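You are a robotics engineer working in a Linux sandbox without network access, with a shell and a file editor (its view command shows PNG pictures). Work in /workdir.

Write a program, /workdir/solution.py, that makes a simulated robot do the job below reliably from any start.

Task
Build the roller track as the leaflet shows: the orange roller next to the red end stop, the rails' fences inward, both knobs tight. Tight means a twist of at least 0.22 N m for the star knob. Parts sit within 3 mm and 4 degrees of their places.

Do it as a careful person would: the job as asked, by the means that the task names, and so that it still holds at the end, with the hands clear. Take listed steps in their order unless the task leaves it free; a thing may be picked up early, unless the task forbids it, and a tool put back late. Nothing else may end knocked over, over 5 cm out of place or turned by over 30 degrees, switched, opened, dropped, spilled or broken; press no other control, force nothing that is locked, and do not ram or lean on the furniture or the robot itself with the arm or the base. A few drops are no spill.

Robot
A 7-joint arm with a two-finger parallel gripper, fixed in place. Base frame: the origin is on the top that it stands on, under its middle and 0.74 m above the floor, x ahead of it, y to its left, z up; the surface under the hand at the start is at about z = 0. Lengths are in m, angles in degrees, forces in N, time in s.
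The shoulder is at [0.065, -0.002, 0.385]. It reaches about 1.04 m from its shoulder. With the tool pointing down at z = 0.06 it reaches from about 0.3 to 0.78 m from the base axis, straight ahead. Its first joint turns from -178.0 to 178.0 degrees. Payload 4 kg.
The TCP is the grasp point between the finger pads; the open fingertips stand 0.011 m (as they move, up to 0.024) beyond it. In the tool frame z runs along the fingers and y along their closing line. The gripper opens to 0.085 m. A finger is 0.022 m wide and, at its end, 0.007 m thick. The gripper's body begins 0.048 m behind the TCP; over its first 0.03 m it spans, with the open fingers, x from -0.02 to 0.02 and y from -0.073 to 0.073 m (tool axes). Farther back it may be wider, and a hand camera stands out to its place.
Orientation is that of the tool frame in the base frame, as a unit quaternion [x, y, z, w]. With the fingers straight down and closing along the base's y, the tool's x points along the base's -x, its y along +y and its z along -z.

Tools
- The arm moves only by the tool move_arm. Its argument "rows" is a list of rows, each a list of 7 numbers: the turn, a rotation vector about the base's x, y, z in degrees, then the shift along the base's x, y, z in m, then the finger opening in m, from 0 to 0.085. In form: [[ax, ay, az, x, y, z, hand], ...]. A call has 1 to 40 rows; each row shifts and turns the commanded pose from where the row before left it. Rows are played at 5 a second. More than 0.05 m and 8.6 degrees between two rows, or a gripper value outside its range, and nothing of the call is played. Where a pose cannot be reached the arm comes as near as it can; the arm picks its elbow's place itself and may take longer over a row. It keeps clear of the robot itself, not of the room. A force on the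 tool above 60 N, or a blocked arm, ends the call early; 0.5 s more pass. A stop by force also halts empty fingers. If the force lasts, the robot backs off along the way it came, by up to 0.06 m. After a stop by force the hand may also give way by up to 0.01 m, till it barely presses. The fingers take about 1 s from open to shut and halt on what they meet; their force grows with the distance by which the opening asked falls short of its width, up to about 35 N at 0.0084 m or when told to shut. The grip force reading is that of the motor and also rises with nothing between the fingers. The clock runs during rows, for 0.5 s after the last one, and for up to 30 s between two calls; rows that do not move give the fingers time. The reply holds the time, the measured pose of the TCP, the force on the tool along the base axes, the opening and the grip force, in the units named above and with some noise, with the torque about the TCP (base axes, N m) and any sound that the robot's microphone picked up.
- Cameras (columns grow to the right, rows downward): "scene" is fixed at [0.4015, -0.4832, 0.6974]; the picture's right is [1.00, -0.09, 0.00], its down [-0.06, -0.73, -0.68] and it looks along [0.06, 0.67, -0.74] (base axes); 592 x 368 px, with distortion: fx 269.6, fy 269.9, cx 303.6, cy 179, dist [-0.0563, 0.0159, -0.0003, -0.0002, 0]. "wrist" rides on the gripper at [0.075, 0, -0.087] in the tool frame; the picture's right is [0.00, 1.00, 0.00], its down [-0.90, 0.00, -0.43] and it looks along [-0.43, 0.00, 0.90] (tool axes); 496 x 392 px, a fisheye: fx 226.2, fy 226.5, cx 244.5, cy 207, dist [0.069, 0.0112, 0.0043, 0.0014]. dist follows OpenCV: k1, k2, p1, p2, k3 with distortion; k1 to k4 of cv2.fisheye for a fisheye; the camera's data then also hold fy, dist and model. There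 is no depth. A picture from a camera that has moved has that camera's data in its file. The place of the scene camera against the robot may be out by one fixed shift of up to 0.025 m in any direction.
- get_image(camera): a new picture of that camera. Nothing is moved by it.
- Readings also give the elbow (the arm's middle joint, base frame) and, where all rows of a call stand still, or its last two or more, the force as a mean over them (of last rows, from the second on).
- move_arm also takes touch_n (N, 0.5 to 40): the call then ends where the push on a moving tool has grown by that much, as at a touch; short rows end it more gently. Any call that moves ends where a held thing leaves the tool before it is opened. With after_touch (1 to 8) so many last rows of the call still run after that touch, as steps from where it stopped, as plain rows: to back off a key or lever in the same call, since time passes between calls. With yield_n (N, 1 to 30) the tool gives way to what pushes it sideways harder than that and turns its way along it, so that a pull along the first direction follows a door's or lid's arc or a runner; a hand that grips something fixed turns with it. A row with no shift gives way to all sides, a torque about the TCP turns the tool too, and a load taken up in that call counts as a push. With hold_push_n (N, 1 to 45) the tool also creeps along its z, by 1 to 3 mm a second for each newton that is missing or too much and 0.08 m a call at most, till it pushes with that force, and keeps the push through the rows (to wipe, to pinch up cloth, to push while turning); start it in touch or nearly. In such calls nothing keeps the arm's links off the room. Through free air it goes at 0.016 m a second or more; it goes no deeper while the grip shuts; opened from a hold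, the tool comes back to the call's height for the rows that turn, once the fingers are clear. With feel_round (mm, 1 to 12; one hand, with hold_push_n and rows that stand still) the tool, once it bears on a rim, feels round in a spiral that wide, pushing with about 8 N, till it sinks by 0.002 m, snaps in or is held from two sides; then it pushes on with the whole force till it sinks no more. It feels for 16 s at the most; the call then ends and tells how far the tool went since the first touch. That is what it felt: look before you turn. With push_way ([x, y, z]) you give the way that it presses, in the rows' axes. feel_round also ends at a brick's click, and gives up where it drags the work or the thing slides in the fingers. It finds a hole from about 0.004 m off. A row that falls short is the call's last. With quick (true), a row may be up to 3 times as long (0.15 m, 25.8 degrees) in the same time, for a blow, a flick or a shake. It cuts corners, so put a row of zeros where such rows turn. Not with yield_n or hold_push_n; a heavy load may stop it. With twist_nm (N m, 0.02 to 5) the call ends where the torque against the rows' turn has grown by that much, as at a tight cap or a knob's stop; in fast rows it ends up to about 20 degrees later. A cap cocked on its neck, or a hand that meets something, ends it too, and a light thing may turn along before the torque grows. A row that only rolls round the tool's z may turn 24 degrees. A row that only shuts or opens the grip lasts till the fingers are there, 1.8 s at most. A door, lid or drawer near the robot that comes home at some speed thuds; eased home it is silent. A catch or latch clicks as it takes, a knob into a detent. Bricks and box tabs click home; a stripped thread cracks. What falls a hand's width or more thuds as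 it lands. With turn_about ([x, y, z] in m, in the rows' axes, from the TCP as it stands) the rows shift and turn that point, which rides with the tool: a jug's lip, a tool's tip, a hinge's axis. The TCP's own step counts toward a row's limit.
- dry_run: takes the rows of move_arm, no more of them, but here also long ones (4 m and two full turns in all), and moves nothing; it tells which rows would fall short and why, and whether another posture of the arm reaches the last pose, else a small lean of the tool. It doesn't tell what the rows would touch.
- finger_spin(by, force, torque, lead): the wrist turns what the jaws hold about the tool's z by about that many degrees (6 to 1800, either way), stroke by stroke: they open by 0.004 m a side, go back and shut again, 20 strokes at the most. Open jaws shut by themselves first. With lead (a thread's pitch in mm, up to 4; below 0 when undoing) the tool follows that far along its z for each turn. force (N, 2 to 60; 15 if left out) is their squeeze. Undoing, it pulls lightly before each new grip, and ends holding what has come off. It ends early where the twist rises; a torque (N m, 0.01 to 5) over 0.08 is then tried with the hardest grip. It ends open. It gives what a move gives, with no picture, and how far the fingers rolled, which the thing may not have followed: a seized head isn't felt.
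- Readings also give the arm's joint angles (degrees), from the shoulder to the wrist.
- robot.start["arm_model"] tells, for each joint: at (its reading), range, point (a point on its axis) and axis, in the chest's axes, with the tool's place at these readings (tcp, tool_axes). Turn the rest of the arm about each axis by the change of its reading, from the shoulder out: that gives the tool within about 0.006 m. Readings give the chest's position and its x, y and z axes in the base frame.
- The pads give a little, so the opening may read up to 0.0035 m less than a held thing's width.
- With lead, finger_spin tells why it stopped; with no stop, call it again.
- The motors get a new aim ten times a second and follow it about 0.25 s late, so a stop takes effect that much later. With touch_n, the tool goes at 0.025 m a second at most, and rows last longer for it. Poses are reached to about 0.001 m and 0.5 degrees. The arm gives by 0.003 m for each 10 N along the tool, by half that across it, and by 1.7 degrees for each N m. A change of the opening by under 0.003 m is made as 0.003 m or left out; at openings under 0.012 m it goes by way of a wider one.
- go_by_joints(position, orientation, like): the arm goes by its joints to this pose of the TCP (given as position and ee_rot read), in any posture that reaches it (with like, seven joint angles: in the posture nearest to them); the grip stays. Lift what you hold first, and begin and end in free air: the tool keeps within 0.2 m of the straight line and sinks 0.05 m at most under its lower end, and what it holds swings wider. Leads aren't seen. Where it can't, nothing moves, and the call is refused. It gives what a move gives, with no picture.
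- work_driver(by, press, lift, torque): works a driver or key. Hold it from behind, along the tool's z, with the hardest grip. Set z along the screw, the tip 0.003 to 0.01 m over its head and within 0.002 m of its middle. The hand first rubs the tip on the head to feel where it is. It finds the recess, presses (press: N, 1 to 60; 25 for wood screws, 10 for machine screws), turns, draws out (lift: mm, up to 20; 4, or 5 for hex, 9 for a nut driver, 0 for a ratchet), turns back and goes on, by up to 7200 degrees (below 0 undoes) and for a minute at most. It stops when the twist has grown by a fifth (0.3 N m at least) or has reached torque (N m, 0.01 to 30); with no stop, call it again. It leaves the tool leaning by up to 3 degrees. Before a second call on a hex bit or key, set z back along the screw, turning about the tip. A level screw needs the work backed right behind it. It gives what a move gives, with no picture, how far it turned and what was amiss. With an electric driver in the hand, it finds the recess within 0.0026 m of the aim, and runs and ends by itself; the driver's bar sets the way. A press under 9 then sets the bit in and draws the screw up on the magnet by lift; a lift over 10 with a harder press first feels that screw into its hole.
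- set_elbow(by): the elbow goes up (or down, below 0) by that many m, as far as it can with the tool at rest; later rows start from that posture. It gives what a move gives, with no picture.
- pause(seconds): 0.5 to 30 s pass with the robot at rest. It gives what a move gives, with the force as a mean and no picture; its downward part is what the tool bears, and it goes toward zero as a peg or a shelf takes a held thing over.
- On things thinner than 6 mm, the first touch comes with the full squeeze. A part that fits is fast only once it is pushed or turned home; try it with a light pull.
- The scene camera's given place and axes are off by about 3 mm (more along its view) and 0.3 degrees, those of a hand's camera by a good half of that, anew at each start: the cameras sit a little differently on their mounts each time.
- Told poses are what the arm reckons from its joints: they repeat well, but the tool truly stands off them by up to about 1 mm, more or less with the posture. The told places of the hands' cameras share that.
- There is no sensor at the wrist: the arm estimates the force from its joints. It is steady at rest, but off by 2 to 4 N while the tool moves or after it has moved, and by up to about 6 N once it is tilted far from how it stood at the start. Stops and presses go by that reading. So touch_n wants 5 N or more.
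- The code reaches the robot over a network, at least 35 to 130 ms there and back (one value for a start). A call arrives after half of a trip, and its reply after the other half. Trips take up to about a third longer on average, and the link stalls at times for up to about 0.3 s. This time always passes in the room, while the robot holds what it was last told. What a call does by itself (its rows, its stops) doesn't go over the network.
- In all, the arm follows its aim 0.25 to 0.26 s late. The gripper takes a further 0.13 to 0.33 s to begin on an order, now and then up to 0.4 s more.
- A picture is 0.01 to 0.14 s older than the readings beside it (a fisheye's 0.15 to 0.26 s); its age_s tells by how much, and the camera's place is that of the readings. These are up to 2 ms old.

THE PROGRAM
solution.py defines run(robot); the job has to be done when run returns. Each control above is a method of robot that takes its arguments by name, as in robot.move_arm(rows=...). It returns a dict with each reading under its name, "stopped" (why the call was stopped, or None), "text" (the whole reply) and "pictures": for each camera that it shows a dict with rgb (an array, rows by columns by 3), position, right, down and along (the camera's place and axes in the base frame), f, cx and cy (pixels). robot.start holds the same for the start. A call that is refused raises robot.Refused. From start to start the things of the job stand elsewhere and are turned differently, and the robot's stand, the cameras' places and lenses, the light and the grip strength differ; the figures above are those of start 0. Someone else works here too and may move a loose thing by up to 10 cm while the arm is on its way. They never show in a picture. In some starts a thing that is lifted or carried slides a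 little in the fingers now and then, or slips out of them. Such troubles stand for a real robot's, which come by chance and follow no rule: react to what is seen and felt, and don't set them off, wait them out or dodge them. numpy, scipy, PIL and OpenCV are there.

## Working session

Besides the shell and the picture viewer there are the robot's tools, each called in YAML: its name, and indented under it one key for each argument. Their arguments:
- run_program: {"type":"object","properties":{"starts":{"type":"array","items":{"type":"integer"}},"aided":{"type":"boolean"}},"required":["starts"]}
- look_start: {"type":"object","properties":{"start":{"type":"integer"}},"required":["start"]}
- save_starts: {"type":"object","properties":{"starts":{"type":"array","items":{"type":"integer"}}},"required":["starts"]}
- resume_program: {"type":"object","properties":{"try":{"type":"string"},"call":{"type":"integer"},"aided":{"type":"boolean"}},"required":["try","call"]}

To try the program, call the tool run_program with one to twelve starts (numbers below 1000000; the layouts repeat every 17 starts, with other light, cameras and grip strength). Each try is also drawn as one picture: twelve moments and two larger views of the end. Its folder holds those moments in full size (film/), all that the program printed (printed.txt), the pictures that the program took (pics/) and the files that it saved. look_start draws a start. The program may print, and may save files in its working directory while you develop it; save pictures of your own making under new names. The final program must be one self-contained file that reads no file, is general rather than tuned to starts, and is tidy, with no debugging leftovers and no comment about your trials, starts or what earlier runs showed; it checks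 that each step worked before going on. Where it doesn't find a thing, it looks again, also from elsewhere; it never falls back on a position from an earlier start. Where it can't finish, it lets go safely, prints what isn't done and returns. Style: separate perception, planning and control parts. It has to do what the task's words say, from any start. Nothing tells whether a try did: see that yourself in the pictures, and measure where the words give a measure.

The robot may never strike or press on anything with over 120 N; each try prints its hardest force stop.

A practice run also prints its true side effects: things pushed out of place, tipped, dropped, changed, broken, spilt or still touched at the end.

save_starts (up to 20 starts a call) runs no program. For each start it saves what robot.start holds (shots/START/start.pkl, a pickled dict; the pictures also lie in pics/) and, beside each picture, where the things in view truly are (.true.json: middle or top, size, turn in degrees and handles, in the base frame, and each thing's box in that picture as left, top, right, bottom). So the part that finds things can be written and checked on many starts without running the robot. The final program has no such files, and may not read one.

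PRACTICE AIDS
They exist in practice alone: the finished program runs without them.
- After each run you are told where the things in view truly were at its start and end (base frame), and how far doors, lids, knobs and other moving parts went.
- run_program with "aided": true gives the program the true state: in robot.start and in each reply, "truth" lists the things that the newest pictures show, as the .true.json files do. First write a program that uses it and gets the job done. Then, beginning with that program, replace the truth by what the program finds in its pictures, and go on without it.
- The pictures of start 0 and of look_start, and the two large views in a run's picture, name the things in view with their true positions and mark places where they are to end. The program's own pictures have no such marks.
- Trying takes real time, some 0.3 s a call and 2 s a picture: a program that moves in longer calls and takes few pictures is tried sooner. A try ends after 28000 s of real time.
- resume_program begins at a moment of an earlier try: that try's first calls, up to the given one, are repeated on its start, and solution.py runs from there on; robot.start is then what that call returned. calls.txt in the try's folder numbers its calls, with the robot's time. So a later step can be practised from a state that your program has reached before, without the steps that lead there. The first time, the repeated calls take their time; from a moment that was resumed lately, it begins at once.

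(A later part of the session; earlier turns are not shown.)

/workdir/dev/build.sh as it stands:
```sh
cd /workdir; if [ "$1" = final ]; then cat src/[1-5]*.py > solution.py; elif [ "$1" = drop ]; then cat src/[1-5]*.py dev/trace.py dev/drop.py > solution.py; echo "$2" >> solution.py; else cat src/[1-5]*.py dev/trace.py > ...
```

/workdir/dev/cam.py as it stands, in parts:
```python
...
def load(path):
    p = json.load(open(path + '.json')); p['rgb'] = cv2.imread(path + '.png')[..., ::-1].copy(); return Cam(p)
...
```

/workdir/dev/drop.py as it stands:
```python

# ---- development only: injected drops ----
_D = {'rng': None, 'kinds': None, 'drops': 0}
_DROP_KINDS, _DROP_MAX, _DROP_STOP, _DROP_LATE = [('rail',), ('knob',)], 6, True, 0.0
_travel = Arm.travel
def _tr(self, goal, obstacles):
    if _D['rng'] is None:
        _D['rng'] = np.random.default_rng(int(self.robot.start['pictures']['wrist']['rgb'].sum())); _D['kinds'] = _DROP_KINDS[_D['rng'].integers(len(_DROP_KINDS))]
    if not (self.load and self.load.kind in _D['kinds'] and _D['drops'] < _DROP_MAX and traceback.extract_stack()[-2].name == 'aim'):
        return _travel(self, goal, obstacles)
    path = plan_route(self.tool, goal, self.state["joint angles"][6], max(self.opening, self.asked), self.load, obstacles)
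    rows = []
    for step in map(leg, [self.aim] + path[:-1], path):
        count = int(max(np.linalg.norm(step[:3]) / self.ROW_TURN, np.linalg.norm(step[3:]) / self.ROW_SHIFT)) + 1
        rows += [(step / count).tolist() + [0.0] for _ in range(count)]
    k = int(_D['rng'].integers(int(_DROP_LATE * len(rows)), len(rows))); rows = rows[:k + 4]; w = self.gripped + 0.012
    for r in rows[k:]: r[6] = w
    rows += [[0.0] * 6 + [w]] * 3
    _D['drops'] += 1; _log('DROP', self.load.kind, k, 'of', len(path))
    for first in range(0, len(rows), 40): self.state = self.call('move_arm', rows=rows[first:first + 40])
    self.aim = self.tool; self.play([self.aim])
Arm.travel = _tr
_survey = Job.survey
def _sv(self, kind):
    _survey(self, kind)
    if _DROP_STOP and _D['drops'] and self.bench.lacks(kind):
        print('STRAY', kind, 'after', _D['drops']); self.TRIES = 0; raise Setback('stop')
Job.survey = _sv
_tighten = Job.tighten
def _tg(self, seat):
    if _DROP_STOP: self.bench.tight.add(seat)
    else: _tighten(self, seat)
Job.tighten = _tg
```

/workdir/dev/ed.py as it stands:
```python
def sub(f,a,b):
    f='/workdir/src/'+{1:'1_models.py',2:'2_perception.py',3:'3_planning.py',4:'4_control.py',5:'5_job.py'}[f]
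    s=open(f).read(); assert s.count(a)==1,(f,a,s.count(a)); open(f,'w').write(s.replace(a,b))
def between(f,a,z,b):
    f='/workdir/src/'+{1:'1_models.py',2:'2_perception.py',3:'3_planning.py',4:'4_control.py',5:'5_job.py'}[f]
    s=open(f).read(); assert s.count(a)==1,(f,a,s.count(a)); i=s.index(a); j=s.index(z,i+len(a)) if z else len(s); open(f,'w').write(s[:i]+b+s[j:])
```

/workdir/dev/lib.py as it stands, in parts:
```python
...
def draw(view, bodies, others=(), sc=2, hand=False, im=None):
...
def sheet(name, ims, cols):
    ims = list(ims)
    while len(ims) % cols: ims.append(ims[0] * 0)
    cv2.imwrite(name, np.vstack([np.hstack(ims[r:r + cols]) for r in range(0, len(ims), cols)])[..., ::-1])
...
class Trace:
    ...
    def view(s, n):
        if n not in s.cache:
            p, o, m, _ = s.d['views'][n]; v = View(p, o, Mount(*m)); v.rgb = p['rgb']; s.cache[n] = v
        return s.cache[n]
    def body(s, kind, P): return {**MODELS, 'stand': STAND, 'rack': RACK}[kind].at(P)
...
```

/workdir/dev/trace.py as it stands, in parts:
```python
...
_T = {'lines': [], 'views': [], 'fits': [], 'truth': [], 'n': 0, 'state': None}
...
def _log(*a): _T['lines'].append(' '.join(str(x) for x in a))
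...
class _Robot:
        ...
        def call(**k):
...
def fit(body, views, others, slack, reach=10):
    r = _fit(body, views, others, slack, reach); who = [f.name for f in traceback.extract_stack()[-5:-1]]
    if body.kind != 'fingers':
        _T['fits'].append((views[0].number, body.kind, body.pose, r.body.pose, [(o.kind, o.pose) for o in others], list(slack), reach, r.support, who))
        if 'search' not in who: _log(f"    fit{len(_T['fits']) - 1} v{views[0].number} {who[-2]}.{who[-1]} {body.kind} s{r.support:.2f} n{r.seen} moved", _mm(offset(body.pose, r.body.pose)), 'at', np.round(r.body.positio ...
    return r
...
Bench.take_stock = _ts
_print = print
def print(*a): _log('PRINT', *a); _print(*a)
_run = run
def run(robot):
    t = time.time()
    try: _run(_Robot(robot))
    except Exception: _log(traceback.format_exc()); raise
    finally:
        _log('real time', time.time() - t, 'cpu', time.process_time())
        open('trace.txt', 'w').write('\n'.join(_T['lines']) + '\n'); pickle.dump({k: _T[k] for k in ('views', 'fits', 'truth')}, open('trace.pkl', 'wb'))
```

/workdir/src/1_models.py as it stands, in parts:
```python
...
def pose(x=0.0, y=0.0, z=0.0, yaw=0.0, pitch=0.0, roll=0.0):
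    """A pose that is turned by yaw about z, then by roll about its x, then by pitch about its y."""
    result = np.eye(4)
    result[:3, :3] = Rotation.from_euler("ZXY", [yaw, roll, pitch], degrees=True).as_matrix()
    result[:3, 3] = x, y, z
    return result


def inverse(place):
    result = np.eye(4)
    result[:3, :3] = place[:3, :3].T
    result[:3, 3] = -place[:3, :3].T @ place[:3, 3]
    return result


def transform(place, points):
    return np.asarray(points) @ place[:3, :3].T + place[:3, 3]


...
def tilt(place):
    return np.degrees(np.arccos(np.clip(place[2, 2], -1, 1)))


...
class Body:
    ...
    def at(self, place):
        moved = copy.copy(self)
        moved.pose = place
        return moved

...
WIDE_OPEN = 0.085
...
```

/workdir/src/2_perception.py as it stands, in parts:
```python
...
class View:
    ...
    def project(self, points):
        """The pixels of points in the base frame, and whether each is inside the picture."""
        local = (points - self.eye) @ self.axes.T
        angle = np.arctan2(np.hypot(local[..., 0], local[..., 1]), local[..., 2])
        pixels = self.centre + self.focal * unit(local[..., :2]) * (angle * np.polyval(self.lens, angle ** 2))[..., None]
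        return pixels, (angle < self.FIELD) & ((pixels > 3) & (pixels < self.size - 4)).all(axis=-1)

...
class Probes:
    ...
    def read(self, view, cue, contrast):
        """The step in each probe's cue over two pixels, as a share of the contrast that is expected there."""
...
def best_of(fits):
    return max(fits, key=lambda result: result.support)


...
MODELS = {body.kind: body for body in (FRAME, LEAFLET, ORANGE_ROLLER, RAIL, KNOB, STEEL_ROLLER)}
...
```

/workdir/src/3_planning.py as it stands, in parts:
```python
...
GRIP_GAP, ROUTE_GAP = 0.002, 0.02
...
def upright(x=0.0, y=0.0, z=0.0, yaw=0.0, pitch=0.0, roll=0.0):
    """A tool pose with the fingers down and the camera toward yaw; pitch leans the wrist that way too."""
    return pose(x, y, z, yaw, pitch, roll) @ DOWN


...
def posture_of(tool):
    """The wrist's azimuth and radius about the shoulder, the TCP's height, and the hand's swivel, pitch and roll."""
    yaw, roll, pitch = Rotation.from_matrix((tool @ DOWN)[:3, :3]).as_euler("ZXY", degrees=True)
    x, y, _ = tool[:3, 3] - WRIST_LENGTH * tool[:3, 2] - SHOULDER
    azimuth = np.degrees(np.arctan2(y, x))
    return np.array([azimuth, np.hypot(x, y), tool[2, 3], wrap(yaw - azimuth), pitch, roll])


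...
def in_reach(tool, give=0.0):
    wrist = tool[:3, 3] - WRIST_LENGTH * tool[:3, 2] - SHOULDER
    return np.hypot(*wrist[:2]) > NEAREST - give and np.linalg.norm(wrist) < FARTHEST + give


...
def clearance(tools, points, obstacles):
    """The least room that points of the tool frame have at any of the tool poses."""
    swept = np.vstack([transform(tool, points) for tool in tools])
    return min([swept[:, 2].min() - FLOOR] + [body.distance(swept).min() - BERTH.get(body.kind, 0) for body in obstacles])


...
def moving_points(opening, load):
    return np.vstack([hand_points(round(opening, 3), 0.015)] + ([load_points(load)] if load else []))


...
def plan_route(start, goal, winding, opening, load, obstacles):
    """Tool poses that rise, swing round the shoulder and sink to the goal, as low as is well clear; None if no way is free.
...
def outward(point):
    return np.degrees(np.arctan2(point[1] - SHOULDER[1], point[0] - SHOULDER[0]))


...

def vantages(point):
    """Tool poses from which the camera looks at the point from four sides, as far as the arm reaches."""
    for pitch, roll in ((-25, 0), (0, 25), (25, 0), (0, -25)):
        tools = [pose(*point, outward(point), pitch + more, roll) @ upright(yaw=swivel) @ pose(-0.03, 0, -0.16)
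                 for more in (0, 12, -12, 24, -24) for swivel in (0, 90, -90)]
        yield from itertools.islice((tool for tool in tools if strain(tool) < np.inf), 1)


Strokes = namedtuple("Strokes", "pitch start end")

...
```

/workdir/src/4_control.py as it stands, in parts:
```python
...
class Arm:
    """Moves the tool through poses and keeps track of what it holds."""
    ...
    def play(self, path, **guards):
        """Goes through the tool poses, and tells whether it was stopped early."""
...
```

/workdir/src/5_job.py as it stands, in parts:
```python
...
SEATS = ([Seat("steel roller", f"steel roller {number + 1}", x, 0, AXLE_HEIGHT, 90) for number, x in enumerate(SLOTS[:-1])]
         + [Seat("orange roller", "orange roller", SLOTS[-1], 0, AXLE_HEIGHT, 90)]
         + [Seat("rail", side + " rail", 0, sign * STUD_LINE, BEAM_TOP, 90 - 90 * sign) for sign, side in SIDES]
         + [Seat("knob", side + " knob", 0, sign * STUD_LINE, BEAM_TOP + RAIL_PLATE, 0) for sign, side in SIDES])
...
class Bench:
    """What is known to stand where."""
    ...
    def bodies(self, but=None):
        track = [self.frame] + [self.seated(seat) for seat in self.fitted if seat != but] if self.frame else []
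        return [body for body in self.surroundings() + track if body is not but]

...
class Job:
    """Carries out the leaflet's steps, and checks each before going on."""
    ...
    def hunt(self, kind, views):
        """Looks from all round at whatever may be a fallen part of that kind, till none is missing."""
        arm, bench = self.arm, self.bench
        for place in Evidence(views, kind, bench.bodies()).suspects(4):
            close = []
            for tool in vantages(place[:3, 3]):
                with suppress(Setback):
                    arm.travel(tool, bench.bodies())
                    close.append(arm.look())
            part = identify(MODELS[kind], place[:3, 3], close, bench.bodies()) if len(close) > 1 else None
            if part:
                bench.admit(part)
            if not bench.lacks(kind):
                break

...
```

```bash
cd /workdir && cat > /tmp/e1.py <<'EOF'
exec(open('/workdir/dev/ed.py').read())
between(3,'def vantages(','Strokes = ','''def vantages(point, obstacles):
    """Tool poses from which the camera looks at the point from four sides, as far as the arm can get there."""
    for pitch, roll in ((-25, 0), (0, 25), (25, 0), (0, -25)):
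        tools = (pose(*point, outward(point), pitch + more, roll) @ upright(yaw=swivel) @ pose(-0.03, 0, -0.16)
                 for more in (0, 12, -12, 24, -24) for swivel in (0, 90, -90))
        free = (tool for tool in tools if in_reach(tool) and clearance([tool], moving_points(WIDE_OPEN, None), obstacles) > ROUTE_GAP)
        yield from itertools.islice(free, 1)


''')
sub(5,'vantages(place[:3, 3])','vantages(place[:3, 3], bench.bodies())')
s=open('/workdir/dev/trace.py').read()
s=s.replace("    if body.kind != 'fingers':\n","    if 'identify' in who: _T.setdefault('idf', []).append(r)\n    elif body.kind != 'fingers':\n").replace("traceback.extract_stack()[-5:-1]]\n    if","traceback.extract_stack()[-6:-1]]\n    if")
s=s.replace("_print = print\n","""def _desc(b): return '%s tilt %.0f z %s x %s' % ((transform(b.pose, b.bounds.place[:3, 3]) * 1000).round(), tilt(b.pose), b.pose[:3, 2].round(2), b.pose[:3, 0].round(2))
_identify = identify
def identify(model, point, views, others):
    t = time.process_time(); _T['idf'] = []; r = _identify(model, point, views, others); f = best_of(_T['idf'][-4:])
    _T.setdefault('hunts', []).append((model.kind, point, [v.number for v in views], [(o.kind, o.pose) for o in others], f.body.pose, f.support))
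    _log('    HUNT%d' % (len(_T['hunts']) - 1), model.kind, (point * 1000).round(), len(views), 'views %.0fs s%.2f n%d' % (time.process_time() - t, f.support, f.seen), _desc(f.body), 'OK' if r else 'no'); return r
_hunt = Job.hunt
def _hu(self, kind, views):
    _T.setdefault('surveys', []).append((kind, [v.number for v in views], [(o.kind, o.pose) for o in self.bench.bodies()], _T['n'], len(_T.get('hunts', [])))); _hunt(self, kind, views)
Job.hunt = _hu
_right = plan_righting
def plan_righting(part, sites, obstacles):
    t = time.process_time(); r = _right(part, sites, obstacles)
    _log('    RIGHT %.0fs' % (time.process_time() - t), _desc(part), *([] if r is None else ['take', posture_of(part.pose @ r.grasp), 'put', posture_of(r.put), 'w', r.hold.width, r.hold.cost, '->', _desc(part.at(r.put @ inverse(r.grasp)))])); return r
_print = print
""").replace("{k: _T[k] for k in ('views', 'fits', 'truth')}","{k: _T.get(k, []) for k in ('views', 'fits', 'truth', 'hunts', 'surveys')}")
open('/workdir/dev/trace.py','w').write(s)
open('/workdir/dev/drop.py','w').write('''

# ---- development only: injected drops ----
_D = {'rng': None, 'drops': Counter(), 'last': False}
_DROP_MAX, _DROP_LATE, _TIGHTEN, _ROLLERS, _TIME = {'rail': 2, 'knob': 2}, 0.0, False, False, 1500
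_travel = Arm.travel
def _tr(self, goal, obstacles):
    if _D['rng'] is None: _D['rng'] = np.random.default_rng(int(self.robot.start['pictures']['wrist']['rgb'].sum()))
    if not (self.load and _D['drops'][self.load.kind] < _DROP_MAX.get(self.load.kind, 0) and traceback.extract_stack()[-2].name == 'aim'):
        return _travel(self, goal, obstacles)
    path = plan_route(self.tool, goal, self.state["joint angles"][6], max(self.opening, self.asked), self.load, obstacles)
    if path is None: return _travel(self, goal, obstacles)
    rows = []
    for step in map(leg, [self.aim] + path[:-1], path):
        count = int(max(np.linalg.norm(step[:3]) / self.ROW_TURN, np.linalg.norm(step[3:]) / self.ROW_SHIFT)) + 1
        rows += [(step / count).tolist() + [0.0] for _ in range(count)]
    k = int(_D['rng'].integers(int(_DROP_LATE * len(rows)), len(rows))); rows = rows[:k + 4]; w = self.gripped + 0.012
    for r in rows[k:]: r[6] = w
    rows += [[0.0] * 6 + [w]] * 3
    _D['drops'][self.load.kind] += 1; print('DROP', self.load.kind, k, 'of', len(path))
    for first in range(0, len(rows), 40): self.state = self.call('move_arm', rows=rows[first:first + 40])
    self.aim = self.tool; self.play([self.aim])
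Arm.travel = _tr
_tighten = Job.tighten
def _tg(self, seat):
    if _TIGHTEN: _tighten(self, seat)
    else: self.bench.tight.add(seat)
Job.tighten = _tg
_advance = Job.advance
def _ad(self):
    if self.arm.state['time'] > _TIME or _D.get('misses', 0) >= 1: self.TRIES = 0; return
    try: _advance(self)
    except Setback as s:
        if 'was found' in str(s) or "get at" in str(s): _D['misses'] = _D.get('misses', 0) + 1
        raise
Job.advance = _ad
_build = Job.build
def _bu(self):
    if not _ROLLERS: del SEATS[:5]
    _build(self)
Job.build = _bu
_take_stock = Bench.take_stock
def _tk(self, views):
    _take_stock(self, views)
Bench.take_stock = _tk
''')
EOF
python3 /tmp/e1.py; sh dev/build.sh drop "_DROP_MAX={'rail':1,'knob':2}; _TIME=900"
```

```text
1887 solution.py
```

run_program:
  starts: [0,1,2,3,6,9]
  aided: true

```text
start 0: the program ran to its end; ended at 416 s after 190 calls; force stops 0; side effects: none; picture: runs/020_start0/film.png
truly, at the start (base frame, m): steel roller middle [0.33, 0.637, 0.019], turned -90.0 degrees; steel roller middle [0.33, 0.413, 0.019], turned -90.0 degrees; steel roller middle [0.33, 0.525, 0.019], turned -90.0 degrees; steel roller middle [0.33, 0.469, 0.019], turned -90.0 degrees; brake roller middle [0.33, 0.581, 0.019], turned -90.0 degrees; guide rail middle [0.282, -0.014, 0.013], turned -3.0 degrees; guide rail middle [0.39, -0.123, 0.013], turned 0.0 degrees; star knob middle [0.414, -0.284, 0.02], turned 42.0 degrees; star knob middle [0.331, -0.224, 0.02], turned -117.0 degrees; track frame middle [0.33, 0.2, 0.039], turned -90.0 degrees
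truly, at the end (base frame, m): steel roller middle [0.33, 0.637, 0.019], turned -90.0 degrees; steel roller middle [0.33, 0.413, 0.019], turned -90.0 degrees; steel roller middle [0.33, 0.525, 0.019], turned -90.0 degrees; steel roller middle [0.33, 0.469, 0.019], turned -90.0 degrees; brake roller middle [0.33, 0.581, 0.019], turned -90.0 degrees; guide rail middle [0.428, 0.2, 0.059], turned -90.0 degrees; guide rail middle [0.231, 0.199, 0.059], turned 90.0 degrees; star knob middle [0.227, 0.2, 0.076], turned 80.0 degrees; star knob middle [0.3, 0.138, 0.016], turned 0.0 degrees; track frame middle [0.33, 0.2, 0.039], turned -90.0 degrees; leaflet middle [0.636, 0.245, 0.133], turned -86.0 degrees
DROP rail 2 of 18
Setback: the rail slipped out of the fingers
DROP knob 8 of 25
Setback: the knob slipped out of the fingers
DROP knob 14 of 18
Setback: the knob slipped out of the fingers
Setback: the hand can't get at the knob
Not done: left knob not fitted

start 1: the program ran to its end; ended at 567 s after 252 calls; force stops 0; side effects: none; picture: runs/020_start1/film.png
truly, at the start (base frame, m): steel roller middle [0.28, 0.587, 0.019], turned -90.0 degrees; steel roller middle [0.28, 0.363, 0.019], turned -90.0 degrees; steel roller middle [0.28, 0.475, 0.019], turned -90.0 degrees; steel roller middle [0.28, 0.419, 0.019], turned -90.0 degrees; brake roller middle [0.28, 0.531, 0.019], turned -90.0 degrees; guide rail middle [0.298, -0.07, 0.013], turned 2.0 degrees; guide rail middle [0.3, -0.156, 0.013], turned -1.0 degrees; star knob middle [0.26, -0.322, 0.02], turned 6.0 degrees; star knob middle [0.531, -0.177, 0.02], turned 26.0 degrees; leaflet middle [0.528, 0.236, 0.133], turned -88.0 degrees; track frame middle [0.28, 0.15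, 0.039], turned -90.0 degrees
truly, at the end (base frame, m): steel roller middle [0.28, 0.587, 0.019], turned -90.0 degrees; steel roller middle [0.28, 0.363, 0.019], turned -90.0 degrees; steel roller middle [0.28, 0.475, 0.019], turned -90.0 degrees; steel roller middle [0.28, 0.419, 0.019], turned -90.0 degrees; brake roller middle [0.28, 0.531, 0.019], turned -90.0 degrees; guide rail middle [0.378, 0.15, 0.059], turned -90.0 degrees; guide rail middle [0.181, 0.149, 0.059], turned 90.0 degrees; star knob middle [0.177, 0.15, 0.076], turned 83.0 degrees; star knob middle [0.419, 0.044, 0.023], turned 94.0 degrees; track frame middle [0.28, 0.15, 0.039], turned -90.0 degrees; leaflet middle [0.528, 0.236, 0.133], turned -88.0 degrees
DROP rail 22 of 22
Setback: the rail slipped out of the fingers
DROP knob 6 of 23
Setback: the knob slipped out of the fingers
Setback: the knob is not where it was seen
Setback: the knob is not where it was seen
Setback: the knob is not where it was seen
DROP knob 5 of 21
Setback: the knob slipped out of the fingers
Setback: the hand can't get at the knob
Not done: left knob not fitted

start 2: the program ran to its end; ended at 951 s after 422 calls; force stops 0; side effects: none; picture: runs/020_start2/film.png
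truly, at the start (base frame, m): steel roller middle [0.28, 0.687, 0.019], turned -90.0 degrees; steel roller middle [0.28, 0.463, 0.019], turned -90.0 degrees; steel roller middle [0.28, 0.575, 0.019], turned -90.0 degrees; steel roller middle [0.28, 0.519, 0.019], turned -90.0 degrees; brake roller middle [0.28, 0.631, 0.019], turned -90.0 degrees; guide rail middle [0.372, 0.046, 0.013], turned -3.0 degrees; guide rail middle [0.298, -0.024, 0.013], turned 1.0 degrees; star knob middle [0.274, -0.17, 0.02], turned -96.0 degrees; star knob middle [0.468, -0.126, 0.02], turned -19.0 degrees; track frame middle [0.28, 0.25, 0.039], turned -90.0 degrees; leaflet middle [0.582, 0.389, 0.133], turned -80.0 degrees
truly, at the end (base frame, m): steel roller middle [0.28, 0.687, 0.019], turned -90.0 degrees; steel roller middle [0.28, 0.463, 0.019], turned -90.0 degrees; steel roller middle [0.28, 0.575, 0.019], turned -90.0 degrees; steel roller middle [0.28, 0.519, 0.019], turned -90.0 degrees; brake roller middle [0.28, 0.631, 0.019], turned -90.0 degrees; guide rail middle [0.181, 0.251, 0.059], turned 90.0 degrees; guide rail middle [0.38, 0.249, 0.059], turned -90.0 degrees; star knob middle [0.468, -0.125, 0.02], turned 74.0 degrees; star knob middle [0.341, 0.062, 0.015], turned -77.0 degrees; track frame middle [0.28, 0.25, 0.039], turned -90.0 degrees; leaflet middle [0.582, 0.389, 0.133], turned -80.0 degrees
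DROP rail 12 of 15
Setback: the rail slipped out of the fingers
DROP knob 7 of 28
Setback: the knob slipped out of the fingers
DROP knob 5 of 23
Setback: the knob slipped out of the fingers
Not done: right knob not fitted, left knob not fitted

start 3: the program ran to its end; ended at 901 s after 373 calls; force stops 0; side effects: none; picture: runs/020_start3/film.png
truly, at the start (base frame, m): steel roller middle [0.33, 0.637, 0.019], turned -90.0 degrees; steel roller middle [0.33, 0.413, 0.019], turned -90.0 degrees; steel roller middle [0.33, 0.525, 0.019], turned -90.0 degrees; steel roller middle [0.33, 0.469, 0.019], turned -90.0 degrees; brake roller middle [0.33, 0.581, 0.019], turned -90.0 degrees; guide rail middle [0.374, 0.005, 0.013], turned 3.0 degrees; guide rail middle [0.281, -0.093, 0.013], turned -8.0 degrees; star knob middle [0.145, -0.219, 0.02], turned -29.0 degrees; star knob middle [0.328, -0.179, 0.02], turned -169.0 degrees; track frame middle [0.33, 0.2, 0.039], turned -90.0 degrees
truly, at the end (base frame, m): steel roller middle [0.33, 0.637, 0.019], turned -90.0 degrees; steel roller middle [0.33, 0.413, 0.019], turned -90.0 degrees; steel roller middle [0.33, 0.525, 0.019], turned -90.0 degrees; steel roller middle [0.33, 0.469, 0.019], turned -90.0 degrees; brake roller middle [0.33, 0.581, 0.019], turned -90.0 degrees; guide rail middle [0.231, 0.2, 0.059], turned 90.0 degrees; guide rail middle [0.43, 0.2, 0.059], turned -90.0 degrees; star knob middle [0.355, -0.079, 0.02], turned 135.0 degrees; star knob middle [0.342, 0.123, 0.016], turned -96.0 degrees
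DROP rail 11 of 13
Setback: the rail slipped out of the fingers
Setback: the rail is not where it was seen
DROP knob 16 of 33
Setback: the knob slipped out of the fingers
DROP knob 15 of 23
Setback: the knob slipped out of the fingers
Setback: the arm was held up on its way
Setback: the arm was held up on its way
Setback: the arm was held up on its way
Setback: the arm was held up on its way
Not done: right knob not fitted, left knob not fitted

start 6: the program ran to its end; ended at 477 s after 173 calls; force stops 0; side effects: none; picture: runs/020_start6/film.png
truly, at the start (base frame, m): steel roller middle [0.33, 0.337, 0.019], turned -90.0 degrees; steel roller middle [0.33, 0.113, 0.019], turned -90.0 degrees; steel roller middle [0.33, 0.225, 0.019], turned -90.0 degrees; steel roller middle [0.33, 0.169, 0.019], turned -90.0 degrees; brake roller middle [0.33, 0.281, 0.019], turned -90.0 degrees; guide rail middle [0.357, -0.313, 0.013], turned 9.0 degrees; guide rail middle [0.314, -0.392, 0.013], turned 0.0 degrees; star knob middle [0.215, -0.563, 0.02], turned -128.0 degrees; star knob middle [0.359, -0.48, 0.02], turned -173.0 degrees; leaflet middle [0.645, -0.202, 0.133], turned -86.0 degrees; track frame middle [0.33, -0.1, 0.039], turned -90.0 degrees
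truly, at the end (base frame, m): steel roller middle [0.33, 0.337, 0.019], turned -90.0 degrees; steel roller middle [0.33, 0.113, 0.019], turned -90.0 degrees; steel roller middle [0.33, 0.225, 0.019], turned -90.0 degrees; steel roller middle [0.33, 0.169, 0.019], turned -90.0 degrees; brake roller middle [0.33, 0.281, 0.019], turned -90.0 degrees; guide rail middle [0.357, -0.313, 0.013], turned 9.0 degrees; guide rail middle [0.324, -0.302, 0.016], turned 6.0 degrees; star knob middle [0.215, -0.563, 0.02], turned -128.0 degrees; star knob middle [0.359, -0.48, 0.02], turned -173.0 degrees; track frame middle [0.33, -0.1, 0.039], turned -90.0 degrees; leaflet middle [0.645, -0.202, 0.133], turned -86.0 degrees
DROP rail 4 of 11
Setback: the rail slipped out of the fingers
Setback: the rail is not where it was seen
Setback: the hand can't get at the rail
Not done: right rail not fitted, left rail not fitted, right knob not fitted, left knob not fitted

start 9: the program ran to its end; ended at 958 s after 396 calls; force stops 0; side effects: none; picture: runs/020_start9/film.png
truly, at the start (base frame, m): steel roller middle [0.33, 0.587, 0.019], turned -90.0 degrees; steel roller middle [0.33, 0.363, 0.019], turned -90.0 degrees; steel roller middle [0.33, 0.475, 0.019], turned -90.0 degrees; steel roller middle [0.33, 0.419, 0.019], turned -90.0 degrees; brake roller middle [0.33, 0.531, 0.019], turned -90.0 degrees; guide rail middle [0.299, -0.07, 0.013], turned 10.0 degrees; guide rail middle [0.393, -0.187, 0.013], turned -14.0 degrees; star knob middle [0.153, -0.342, 0.02], turned 101.0 degrees; star knob middle [0.36, -0.35, 0.02], turned 175.0 degrees
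truly, at the end (base frame, m): steel roller middle [0.33, 0.587, 0.019], turned -90.0 degrees; steel roller middle [0.33, 0.363, 0.019], turned -90.0 degrees; steel roller middle [0.33, 0.475, 0.019], turned -90.0 degrees; steel roller middle [0.33, 0.419, 0.019], turned -90.0 degrees; brake roller middle [0.33, 0.531, 0.019], turned -90.0 degrees; guide rail middle [0.231, 0.15, 0.059], turned 90.0 degrees; guide rail middle [0.429, 0.15, 0.059], turned -90.0 degrees; star knob middle [0.153, -0.342, 0.02], turned 101.0 degrees; star knob middle [0.36, -0.348, 0.02], turned -139.0 degrees
DROP rail 1 of 16
Setback: the rail slipped out of the fingers
DROP knob 22 of 27
Setback: the knob slipped out of the fingers
DROP knob 12 of 27
Setback: the knob slipped out of the fingers
Not done: right knob not fitted, left knob not fitted
```

```bash
cd /workdir; for i in 0 1 2 3 6 9; do echo == $i; grep "HUNT\|RIGHT\|PRINT" runs/020_start$i/trace.txt | cut -c1-250 | sed 's/  */ /g; s/PRINT//; s/Setback://'; done
```

```text
== 0
 DROP rail 2 of 18
  the rail slipped out of the fingers
 DROP knob 8 of 25
  the knob slipped out of the fingers
 DROP knob 14 of 18
  the knob slipped out of the fingers
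 HUNT0 knob [ -88. -146. 53.] 2 views 5s s0.11 n190 [-160. -179. 55.] tilt 95 z [ 0.28 -0.96 -0.09] x [-0.06 0.08 -0.99] no
 HUNT1 knob [365. 640. 30.] 4 views 10s s0.31 n392 [374. 609. 24.] tilt 104 z [-0.02 0.97 -0.24] x [-0.56 -0.21 -0.8 ] no
 HUNT2 knob [281. 87. 30.] 3 views 18s s0.78 n214 [279. 89. 36.] tilt 177 z [ 0.04 -0.03 -1. ] x [-1. 0. -0.04] OK
 RIGHT 3s [279. 89. 36.] tilt 177 z [ 0.04 -0.03 -1. ] x [-1. 0. -0.04]
 RIGHT 2s [279. 89. 36.] tilt 177 z [ 0.04 -0.03 -1. ] x [-1. 0. -0.04]
  the hand can't get at the knob
 Not done: left knob not fitted
== 1
 DROP rail 22 of 22
  the rail slipped out of the fingers
 HUNT0 rail [223. 156. 33.] 3 views 13s s0.86 n987 [225. 151. 28.] tilt 1 z [ 0.02 -0. 1. ] x [-0.01 1. 0. ] OK
 DROP knob 6 of 23
  the knob slipped out of the fingers
  the knob is not where it was seen
 HUNT1 knob [455. -8. 31.] 4 views 14s s0.73 n310 [455. -10. 46.] tilt 178 z [-0.04 -0.01 -1. ] x [ 0.45 0.89 -0.03] OK
 RIGHT 3s [455. -10. 46.] tilt 178 z [-0.04 -0.01 -1. ] x [ 0.45 0.89 -0.03] take [-41.18 0.37 0.04 -75.58 53.56 -1.55] put [ 7.59 0.3 0.03 -58.21 -70. 0. ] w 0.0325 0 -> [ 540. -189. 21.] tilt 55 z [ 0.52 -0.63 0.57] x [ 0.
  the knob is not where it was seen
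  the knob is not where it was seen
 DROP knob 5 of 21
  the knob slipped out of the fingers
 HUNT2 knob [422. 45. 30.] 4 views 16s s0.71 n390 [418. 44. 23.] tilt 78 z [0.97 0.1 0.2 ] x [ 0.14 0.44 -0.89] OK
 RIGHT 1s [418. 44. 23.] tilt 78 z [0.97 0.1 0.2 ] x [ 0.14 0.44 -0.89]
 RIGHT 2s [418. 44. 23.] tilt 78 z [0.97 0.1 0.2 ] x [ 0.14 0.44 -0.89]
  the hand can't get at the knob
 Not done: left knob not fitted
== 2
 DROP rail 12 of 15
  the rail slipped out of the fingers
 HUNT0 rail [269. 216. 50.] 4 views 20s s0.79 n962 [270. 218. 60.] tilt 85 z [ 0.96 -0.28 0.09] x [ 0.29 0.91 -0.3 ] OK
 RIGHT 1s [270. 218. 60.] tilt 85 z [ 0.96 -0.28 0.09] x [ 0.29 0.91 -0.3 ] take [55.64 0.32 0.09 18.02 5.41 -5.19] put [ 36.32 0.51 0.08 -27.2 24. -50. ] w 0.003 0 -> [372. 40. 72.] tilt 40 z [ 0.1 -0.63 0.77] x [ 0.87 -0.32 -0
 HUNT1 rail [361. 33. 21.] 4 views 20s s0.83 n847 [361. 32. 20.] tilt 76 z [-0.33 -0.91 0.24] x [ 0.94 -0.34 -0.01] OK
 RIGHT 1s [361. 32. 20.] tilt 76 z [-0.33 -0.91 0.24] x [ 0.94 -0.34 -0.01] take [ 19.59 0.35 0.05 -39.46 0.33 -14.16] put [ 36.39 0.51 0.07 -27.27 24. -50. ] w 0.003 0 -> [372. 39. 57.] tilt 40 z [ 0.1 -0.63 0.77] x [ 0.95 -0
 HUNT2 rail [357. 24. 9.] 4 views 18s s0.89 n981 [360. 22. 18.] tilt 90 z [-0.14 -0.99 0. ] x [ 0.99 -0.14 -0. ] OK
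 RIGHT 1s [360. 22. 18.] tilt 90 z [-0.14 -0.99 0. ] x [ 0.99 -0.14 -0. ] take [ 5.28 0.33 0.05 -13.28 0.06 -0.22] put [ 47.19 0.43 0.07 -68.06 -24. -50. ] w 0.003 15.0 -> [370. 40. 57.] tilt 40 z [-0.23 -0.6 0.77] x [ 0.96
 DROP knob 7 of 28
  the knob slipped out of the fingers
 HUNT3 knob [327. 56. 20.] 4 views 18s s0.74 n305 [326. 56. 20.] tilt 175 z [ 0.09 -0.02 -1. ] x [-0.8 0.6 -0.08] OK
 RIGHT 3s [326. 56. 20.] tilt 175 z [ 0.09 -0.02 -1. ] x [-0.8 0.6 -0.08]
 DROP knob 5 of 23
  the knob slipped out of the fingers
 HUNT4 knob [327. 57. 17.] 4 views 17s s0.73 n295 [327. 56. 20.] tilt 179 z [ 0. 0.02 -1. ] x [-0.12 -0.99 -0.02] OK
 HUNT5 knob [333. 686. 36.] 3 views 7s s0.29 n302 [307. 663. 30.] tilt 80 z [0.01 0.99 0.17] x [ 0.16 0.17 -0.97] no
 HUNT6 knob [ 285. -205. 19.] 4 views 10s s0.87 n351 [ 286. -209. 14.] tilt 80 z [-0.34 0.93 0.17] x [ 0.44 0.31 -0.84] OK
 RIGHT 2s [327. 56. 20.] tilt 179 z [ 0. 0.02 -1. ] x [-0.12 -0.99 -0.02] take [16.09 0.28 0.03 66.99 3.72 0.02] put [ 21.97 0.37 0.03 -99.09 -65. 0. ] w 0.0325 30 -> [ 472. -143. 24.] tilt 110 z [ 0.21 -0.92 -0.34] x [-0.08 
 HUNT7 knob [ 474. -123. 21.] 4 views 13s s0.88 n385 [ 473. -121. 17.] tilt 91 z [ 0.4 -0.92 -0.03] x [ 0.46 0.23 -0.86] OK
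 HUNT8 knob [ 285. -208. 27.] 4 views 10s s0.88 n346 [ 285. -209. 15.] tilt 80 z [-0.34 0.93 0.17] x [ 0.44 0.31 -0.84] OK
 RIGHT 1s [ 473. -121. 17.] tilt 91 z [ 0.4 -0.92 -0.03] x [ 0.46 0.23 -0.86] take [-27.91 0.52 0.03 -38.46 21.46 0.82] put [ 27.46 0.38 0.04 -104.57 -70. 0. ] w 0.0374 15 -> [ 468. -126. 19.] tilt 0 z [-0. 0. 1.] x [ 
 HUNT9 knob [336. 691. 30.] 3 views 5s s0.34 n324 [319. 663. 27.] tilt 83 z [-0.02 0.99 0.12] x [ 0.1 0.12 -0.99] no
 HUNT10 knob [ 284. -202. 13.] 4 views 7s s0.88 n349 [ 285. -209. 15.] tilt 80 z [-0.34 0.92 0.17] x [ 0.44 0.32 -0.84] OK
 RIGHT 1s [ 285. -209. 15.] tilt 80 z [-0.34 0.92 0.17] x [ 0.44 0.32 -0.84] take [-40.1 0.27 0.03 -29.78 -5.19 1.26] put [ 9.12 0.53 0.04 0. 45. 0. ] w 0.0374 0 -> [363. 49. 22.] tilt 30 z [-0.49 -0.08 0.87] x [-0.82 0.3
 Not done: right knob not fitted, left knob not fitted
== 3
 DROP rail 11 of 13
  the rail slipped out of the fingers
 HUNT0 rail [285. 189. 59.] 4 views 18s s0.77 n1434 [284. 191. 59.] tilt 13 z [0.06 0.22 0.97] x [ 0.07 0.97 -0.23] OK
  the rail is not where it was seen
 DROP knob 16 of 33
  the knob slipped out of the fingers
 HUNT1 knob [ -94. -141. 41.] 2 views 7s s0.35 n225 [-123. -174. 7.] tilt 70 z [0.94 0. 0.35] x [ 0.28 0.6 -0.75] no
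 HUNT2 knob [ -84. -155. 56.] 2 views 7s s0.11 n188 [-146. -202. 29.] tilt 98 z [ 0.95 -0.27 -0.14] x [-0.09 0.17 -0.98] no
 HUNT3 knob [325. -29. 23.] 4 views 11s s0.72 n367 [325. -33. 13.] tilt 85 z [-0.94 0.34 0.08] x [ 0.11 0.49 -0.86] OK
 RIGHT 1s [325. -33. 13.] tilt 85 z [-0.94 0.34 0.08] x [ 0.11 0.49 -0.86] take [ -6.46 0.25 0.03 -13.74 -0.26 0.02] put [-14.71 0.51 0.04 0. 45. -0. ] w 0.0374 0 -> [344. -74. 22.] tilt 40 z [-0.62 0.16 0.77] x [-0.51 
 HUNT4 knob [303. -66. 17.] 3 views 9s s0.88 n210 [303. -65. 21.] tilt 177 z [-0.04 0.01 -1. ] x [-0.95 -0.29 0.04] OK
 RIGHT 2s [303. -65. 21.] tilt 177 z [-0.04 0.01 -1. ] x [-0.95 -0.29 0.04] take [-14.65 0.32 0.03 1.77 12.6 0.12] put [-68.86 0.29 0.03 114.15 -65. -0. ] w 0.0374 30 -> [368. -65. 21.] tilt 105 z [ 0.68 0.69 -0.26] x [ 0.2
 HUNT5 knob [ -88. -163. 80.] 3 views 10s s0.00 n285 [-197. -172. 71.] tilt 3 z [-0.04 -0. 1. ] x [-1. -0.02 -0.04] no
 HUNT6 knob [388. 639. 33.] 4 views 12s s0.25 n374 [370. 635. 10.] tilt 99 z [-0.01 0.99 -0.16] x [-0.55 -0.13 -0.82] no
 HUNT7 knob [369. -65. 14.] 4 views 10s s0.84 n387 [367. -67. 15.] tilt 81 z [0.7 0.7 0.16] x [-0.28 0.46 -0.84] OK
 RIGHT 2s [367. -67. 15.] tilt 81 z [0.7 0.7 0.16] x [-0.28 0.46 -0.84] take [-2.84 0.37 0.03 48.28 11.07 1.28] put [-74.62 0.31 0.04 119.91 -70. 0. ] w 0.0374 0 -> [355. -78. 19.] tilt 0 z [-0. -0. 1.] x [0.25 0.97 0. ]
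 DROP knob 15 of 23
  the knob slipped out of the fingers
 HUNT8 knob [-117. -113. 53.] 2 views 6s s0.00 n195 [-164. -104. 8.] tilt 12 z [0.19 0.06 0.98] x [-0.94 -0.28 0.2 ] no
 HUNT9 knob [349. 421. 56.] 4 views 12s s0.33 n305 [370. 446. 18.] tilt 153 z [ 0.08 -0.45 -0.89] x [ 0.35 0.85 -0.4 ] no
 HUNT10 knob [376. 636. 38.] 4 views 11s s0.32 n427 [359. 627. 54.] tilt 73 z [0. 0.96 0.29] x [-0.37 0.27 -0.89] no
  the arm was held up on its way
  the arm was held up on its way
  the arm was held up on its way
  the arm was held up on its way
 Not done: right knob not fitted, left knob not fitted
== 6
 DROP rail 4 of 11
  the rail slipped out of the fingers
 HUNT0 rail [ 377. -328. 9.] 4 views 14s s0.92 n625 [ 357. -312. 12.] tilt 3 z [ 0.01 -0.05 1. ] x [0.99 0.16 0. ] no
 HUNT1 rail [ 367. -328. 10.] 4 views 16s s0.89 n651 [ 357. -313. 12.] tilt 4 z [ 0.01 -0.07 1. ] x [0.99 0.16 0. ] no
 HUNT2 rail [ 338. -308. 9.] 4 views 16s s0.62 n1231 [ 342. -302. 14.] tilt 124 z [ 0.09 -0.82 -0.57] x [ 0.99 0.11 -0. ] OK
 RIGHT 0s [ 342. -302. 14.] tilt 124 z [ 0.09 -0.82 -0.57] x [ 0.99 0.11 -0. ] take [-57.98 0.57 0.04 64.26 0.01 34.47] put [ -82.21 0.58 0.05 -124.57 12. -50. ] w 0.003 0 -> [ 319. -378. 40.] tilt 40 z [0.29 0.57 0.77] x
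  the rail is not where it was seen
 HUNT3 rail [ 341. -306. 13.] 4 views 16s s0.61 n1196 [ 326. -302. 16.] tilt 1 z [ 0. -0.02 1. ] x [ 0.99 0.11 -0. ] no
 HUNT4 rail [ 376. -326. 9.] 4 views 18s s0.94 n617 [ 357. -313. 12.] tilt 3 z [ 0.01 -0.05 1. ] x [0.99 0.16 0. ] OK
  the hand can't get at the rail
 Not done: right rail not fitted, left rail not fitted, right knob not fitted, left knob not fitted
== 9
 DROP rail 1 of 16
  the rail slipped out of the fingers
 DROP knob 22 of 27
  the knob slipped out of the fingers
 HUNT0 knob [ 316. -319. 24.] 4 views 12s s0.79 n317 [ 315. -318. 20.] tilt 175 z [ 0.05 -0.07 -1. ] x [-0.57 0.82 -0.08] OK
 RIGHT 2s [ 315. -318. 20.] tilt 175 z [ 0.05 -0.07 -1. ] x [-0.57 0.82 -0.08] take [-52.01 0.47 0.03 -3.24 10.15 0.25] put [-13.38 0.4 0.03 -95.93 -65. 0. ] w 0.0325 30 -> [ 353. -366. 22.] tilt 100 z [-0.33 -0.93 -0.17] x
 HUNT1 knob [ -73. -166. 82.] 3 views 7s s0.24 n313 [-134. -169. 67.] tilt 92 z [-1. 0.03 -0.04] x [ 0.04 0.03 -1. ] no
 HUNT2 knob [ 365. -359. 23.] 4 views 12s s0.86 n374 [ 365. -357. 15.] tilt 91 z [-0.17 -0.99 -0.01] x [ 0.49 -0.07 -0.87] OK
 RIGHT 2s [ 365. -357. 15.] tilt 91 z [-0.17 -0.99 -0.01] x [ 0.49 -0.07 -0.87] take [-59.39 0.56 0.03 -40.25 20.52 -0.56] put [ -7.98 0.41 0.04 -101.34 -70. -0. ] w 0.0374 15 -> [ 360. -349. 19.] tilt 0 z [-0. 0. 1.] x [ 
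 DROP knob 12 of 27
  the knob slipped out of the fingers
 HUNT3 knob [-147. -65. 15.] 2 views 4s s0.17 n220 [-159. -84. 22.] tilt 87 z [-1. 0.07 0.05] x [-0.05 0.02 -1. ] no
 HUNT4 knob [-107. -135. 38.] 2 views 4s s0.00 n202 [-153. -120. 14.] tilt 16 z [ 0.23 -0.15 0.96] x [ 0.8 -0.53 -0.28] no
 HUNT5 knob [ -86. -171. 83.] 3 views 9s s0.07 n300 [-173. -166. 61.] tilt 86 z [ 1. -0.01 0.06] x [ 0.06 -0. -1. ] no
 HUNT6 knob [374. 592. 30.] 4 views 13s s0.29 n409 [362. 558. 22.] tilt 92 z [ 0.01 1. -0.04] x [-0.05 -0.04 -1. ] no
 HUNT7 knob [344. 398. 24.] 4 views 13s s0.29 n405 [333. 393. 23.] tilt 56 z [ 0.02 -0.83 0.56] x [-0. -0.56 -0.83] no
 HUNT8 knob [-107. -135. 38.] 2 views 5s s0.00 n193 [-164. -130. 10.] tilt 2 z [-0.02 0.02 1. ] x [-0.8 0.6 -0.03] no
 HUNT9 knob [375. 592. 30.] 4 views 10s s0.26 n413 [373. 558. 23.] tilt 91 z [-0.02 1. -0.02] x [-0.02 -0.02 -1. ] no
 HUNT10 knob [327. 403. 15.] 4 views 14s s0.20 n367 [316. 377. 22.] tilt 101 z [ 0.65 0.74 -0.2 ] x [-0.35 0.06 -0.93] no
 HUNT11 knob [373. 592. 31.] 4 views 10s s0.27 n389 [360. 563. 33.] tilt 102 z [ 0.02 0.98 -0.21] x [-0.76 -0.13 -0.64] no
 HUNT12 knob [-318. 138. 25.] 4 views 7s s0.05 n385 [-261. 130. 42.] tilt 53 z [ 0.71 -0.36 0.6 ] x [ 0.68 0.14 -0.72] no
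 HUNT13 knob [ 353. -192. 27.] 4 views 7s s0.80 n400 [ 352. -191. 15.] tilt 81 z [0.94 0.29 0.15] x [ 0.27 -0.43 -0.86] OK
 RIGHT 1s [ 352. -191. 15.] tilt 81 z [0.94 0.29 0.15] x [ 0.27 -0.43 -0.86] take [-24.93 0.4 0.03 42.12 11.33 0.38] put [ -8.63 0.41 0.04 -100.68 -70. -0. ] w 0.0374 0 -> [ 360. -349. 19.] tilt 0 z [-0. -0. 1.] x [-0.76
 Not done: right knob not fitted, left knob not fitted
```

```bash
cd /workdir && grep -n "held up" runs/020_start3/trace.txt | head -3; n=$(grep -n "held up" runs/020_start3/trace.txt | head -1 | cut -d: -f1); sed -n "$((n-14)),$((n+8))p" runs/020_start3/trace.txt | grep -v "shoot.rest" | cut -c1-330; cat >> dev/lib.py <<'EOF'
def hunt_case(t, k):
    kind, point, vs, others, P, s = t.d['hunts'][k]; return MODELS[kind], point, [t.view(i) for i in vs], [t.body(*o) for o in others], MODELS[kind].at(P)
def crop(v, body, others, w=60, sc=3):
    uv=v.project(transform(body.pose,body.bounds.place[:3,3])[None])[0][0]; x,y=np.clip(uv.astype(int)-w,0,v.size-2*w)
    return draw(v,[body],others,sc)[y*sc:(y+2*w)*sc,x*sc:(x+2*w)*sc]
def desc(b): return '%s tilt %.0f z %s x %s' % ((transform(b.pose, b.bounds.place[:3, 3]) * 1000).round(), tilt(b.pose), b.pose[:3, 2].round(2), b.pose[:3, 0].round(2))
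EOF
cat > /tmp/a.py <<'EOF'
exec(open('dev/lib.py').read())
ims=[]
for run,k,w,sc in (('020_start1',1,60,3),('020_start1',2,60,3),('020_start6',4,180,1),('020_start3',0,180,1)):
    m,p,V,O,b=hunt_case(Trace(run),k); ims+=[crop(v,b,O,w,sc) for v in V]
sheet('m1.png',ims,4)
EOF
python3 /tmp/a.py
```

```text
330:PRINT Setback: the arm was held up on its way
333:PRINT Setback: the arm was held up on its way
336:PRINT Setback: the arm was held up on its way
    HUNT9 knob [349. 421.  56.] 4 views 12s s0.33 n305 [370. 446.  18.] tilt 153 z [ 0.08 -0.45 -0.89] x [ 0.35  0.85 -0.4 ] no
#350 857.4 _tr.travel.follow 8  [0.3346, 0.551, 0.1706] y63.5 p-25.1 r-0.3 F [1.6, 1.4, -0.6] T [-0.17, 0.03, 0.16] g 0.0848 0.2 J [96, 53, 55, 99, 101, -40, -118] miss [ 0.2 -0.3  0.1 -0.  -0.4 -0. ]
#353 860.9 _tr.travel.follow 8  [0.4056, 0.5511, 0.1741] y63.8 p-12.1 r25.3 F [2.0, 1.7, -0.7] T [-0.17, 0.15, 0.31] g 0.0848 0.0 J [65, 62, 46, 67, 109, -77, -129] miss [-0.2 -0.3 -0.1  0.2  0.2  0.2]
#356 864.4 _tr.travel.follow 8  [0.3642, 0.6114, 0.1987] y63.6 p1.1 r-0.1 F [2.4, 0.8, 0.2] T [-0.08, 0.3, -0.05] g 0.0848 0.0 J [77, 70, 58, 37, 127, -89, -162] miss [-0.2 -0.2 -0.3 -0.2  0.1 -0.1]
#359 867.6 _tr.travel.follow 7  [0.2918, 0.608, 0.1746] y63.3 p-12.4 r-25.1 F [2.2, -1.0, 0.2] T [0.33, 0.21, 0.08] g 0.0848 0.2 J [109, 72, 71, 68, 135, -61, -167] miss [-0.3 -0.   0.3  0.3 -0.3 -0.1]
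    HUNT10 knob [376. 636.  38.] 4 views 11s s0.32 n427 [359. 627.  54.] tilt 73 z [0.   0.96 0.29] x [-0.37  0.27 -0.89] no
#362 888.3 _tr.travel.follow 38  [-0.1233, -0.0006, 0.1626] y-157.9 p0.1 r25.1 F [0.8, 1.2, -0.6] T [-0.14, 0.06, -0.03] g 0.0848 0.1 J [160, 29, 11, 140, 144, -36, -94] miss [ 0.4 -0.8 -0.4 -0.1 -0.1  0.5]
#365 893.7 _tr.travel.follow 24  [-0.1894, 0.0923, 0.3199] y-179.4 p-2.8 r20.7 F [0.3, -0.1, -0.3] T [0.08, -0.04, -0.08] g 0.0848 0.1 J [166, 8, 31, 120, 157, -67, -123] out of reach, approached as far as the arm can: row 8 (row 8: the arm would meet the robot's body; short by 0.024 m and 5.0 degrees) miss [-337.  -400.2    0.3
PRINT Setback: the arm was held up on its way
#366 894.5 _bu.let_go 1  [-0.1894, 0.0923, 0.3201] y-179.2 p-2.9 r20.7 F [-0.1, -0.5, -0.2] T [0.02, -0.05, -0.02] g 0.0848 0.1 J [166, 8, 31, 120, 157, -67, -123] miss [ 0.  -0.   0.2  0.   0.1  0.1]
#367 895.5 _tr.travel.follow 19  [-0.1893, 0.0922, 0.32] y-179.2 p-2.9 r20.7 F [1.1, -0.3, 0.4] T [0.03, 0.04, -0.08] g 0.0848 0.0 J [169, 8, 35, 120, 156, -67, -122] out of reach, approached as far as the arm can: row 2 (row 2: the arm would meet the robot's body; short by 0.029 m and 7.0 degrees) miss [-348.5 -275.     0.4  -2
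PRINT Setback: the arm was held up on its way
#368 896.4 _bu.let_go 1  [-0.1894, 0.0923, 0.3201] y-179.2 p-2.9 r20.7 F [1.1, -0.3, 0.5] T [0.03, 0.04, -0.08] g 0.0848 0.1 J [169, 8, 35, 120, 156, -67, -122] miss [-0.1  0.1  0.1  0.   0.   0. ]
#369 897.4 _tr.travel.follow 15  [-0.1902, 0.0936, 0.32] y-179.8 p-2.8 r20.7 F [1.7, 0.2, -0.7] T [-0.12, 0.17, 0.0] g 0.0848 0.0 J [169, 8, 35, 120, 156, -67, -122] out of reach, approached as far as the arm can: row 2 (row 2: the arm would meet the robot's body; short by 0.033 m and 7.0 degrees) miss [-251.  -286.5    0.4  -25
PRINT Setback: the arm was held up on its way
#370 898.1 _bu.let_go 1  [-0.1901, 0.0936, 0.3201] y-179.7 p-2.9 r20.7 F [1.5, 0.3, -0.8] T [-0.13, 0.15, 0.02] g 0.0848 0.0 J [169, 8, 35, 120, 156, -67, -122] miss [ 0.1 -0.   0.1  0.   0.   0.1]
#371 899.2 _tr.travel.follow 21  [-0.1901, 0.0936, 0.3201] y-179.7 p-2.9 r20.7 F [1.5, 0.2, -0.8] T [-0.12, 0.16, 0.0] g 0.0848 0.1 J [169, 8, 35, 120, 156, -67, -122] out of reach, approached as far as the arm can: row 2 (row 2: the arm would meet the robot's body; short by 0.028 m and 6.0 degrees) miss [-411.5 -250.9    0.5  -
```

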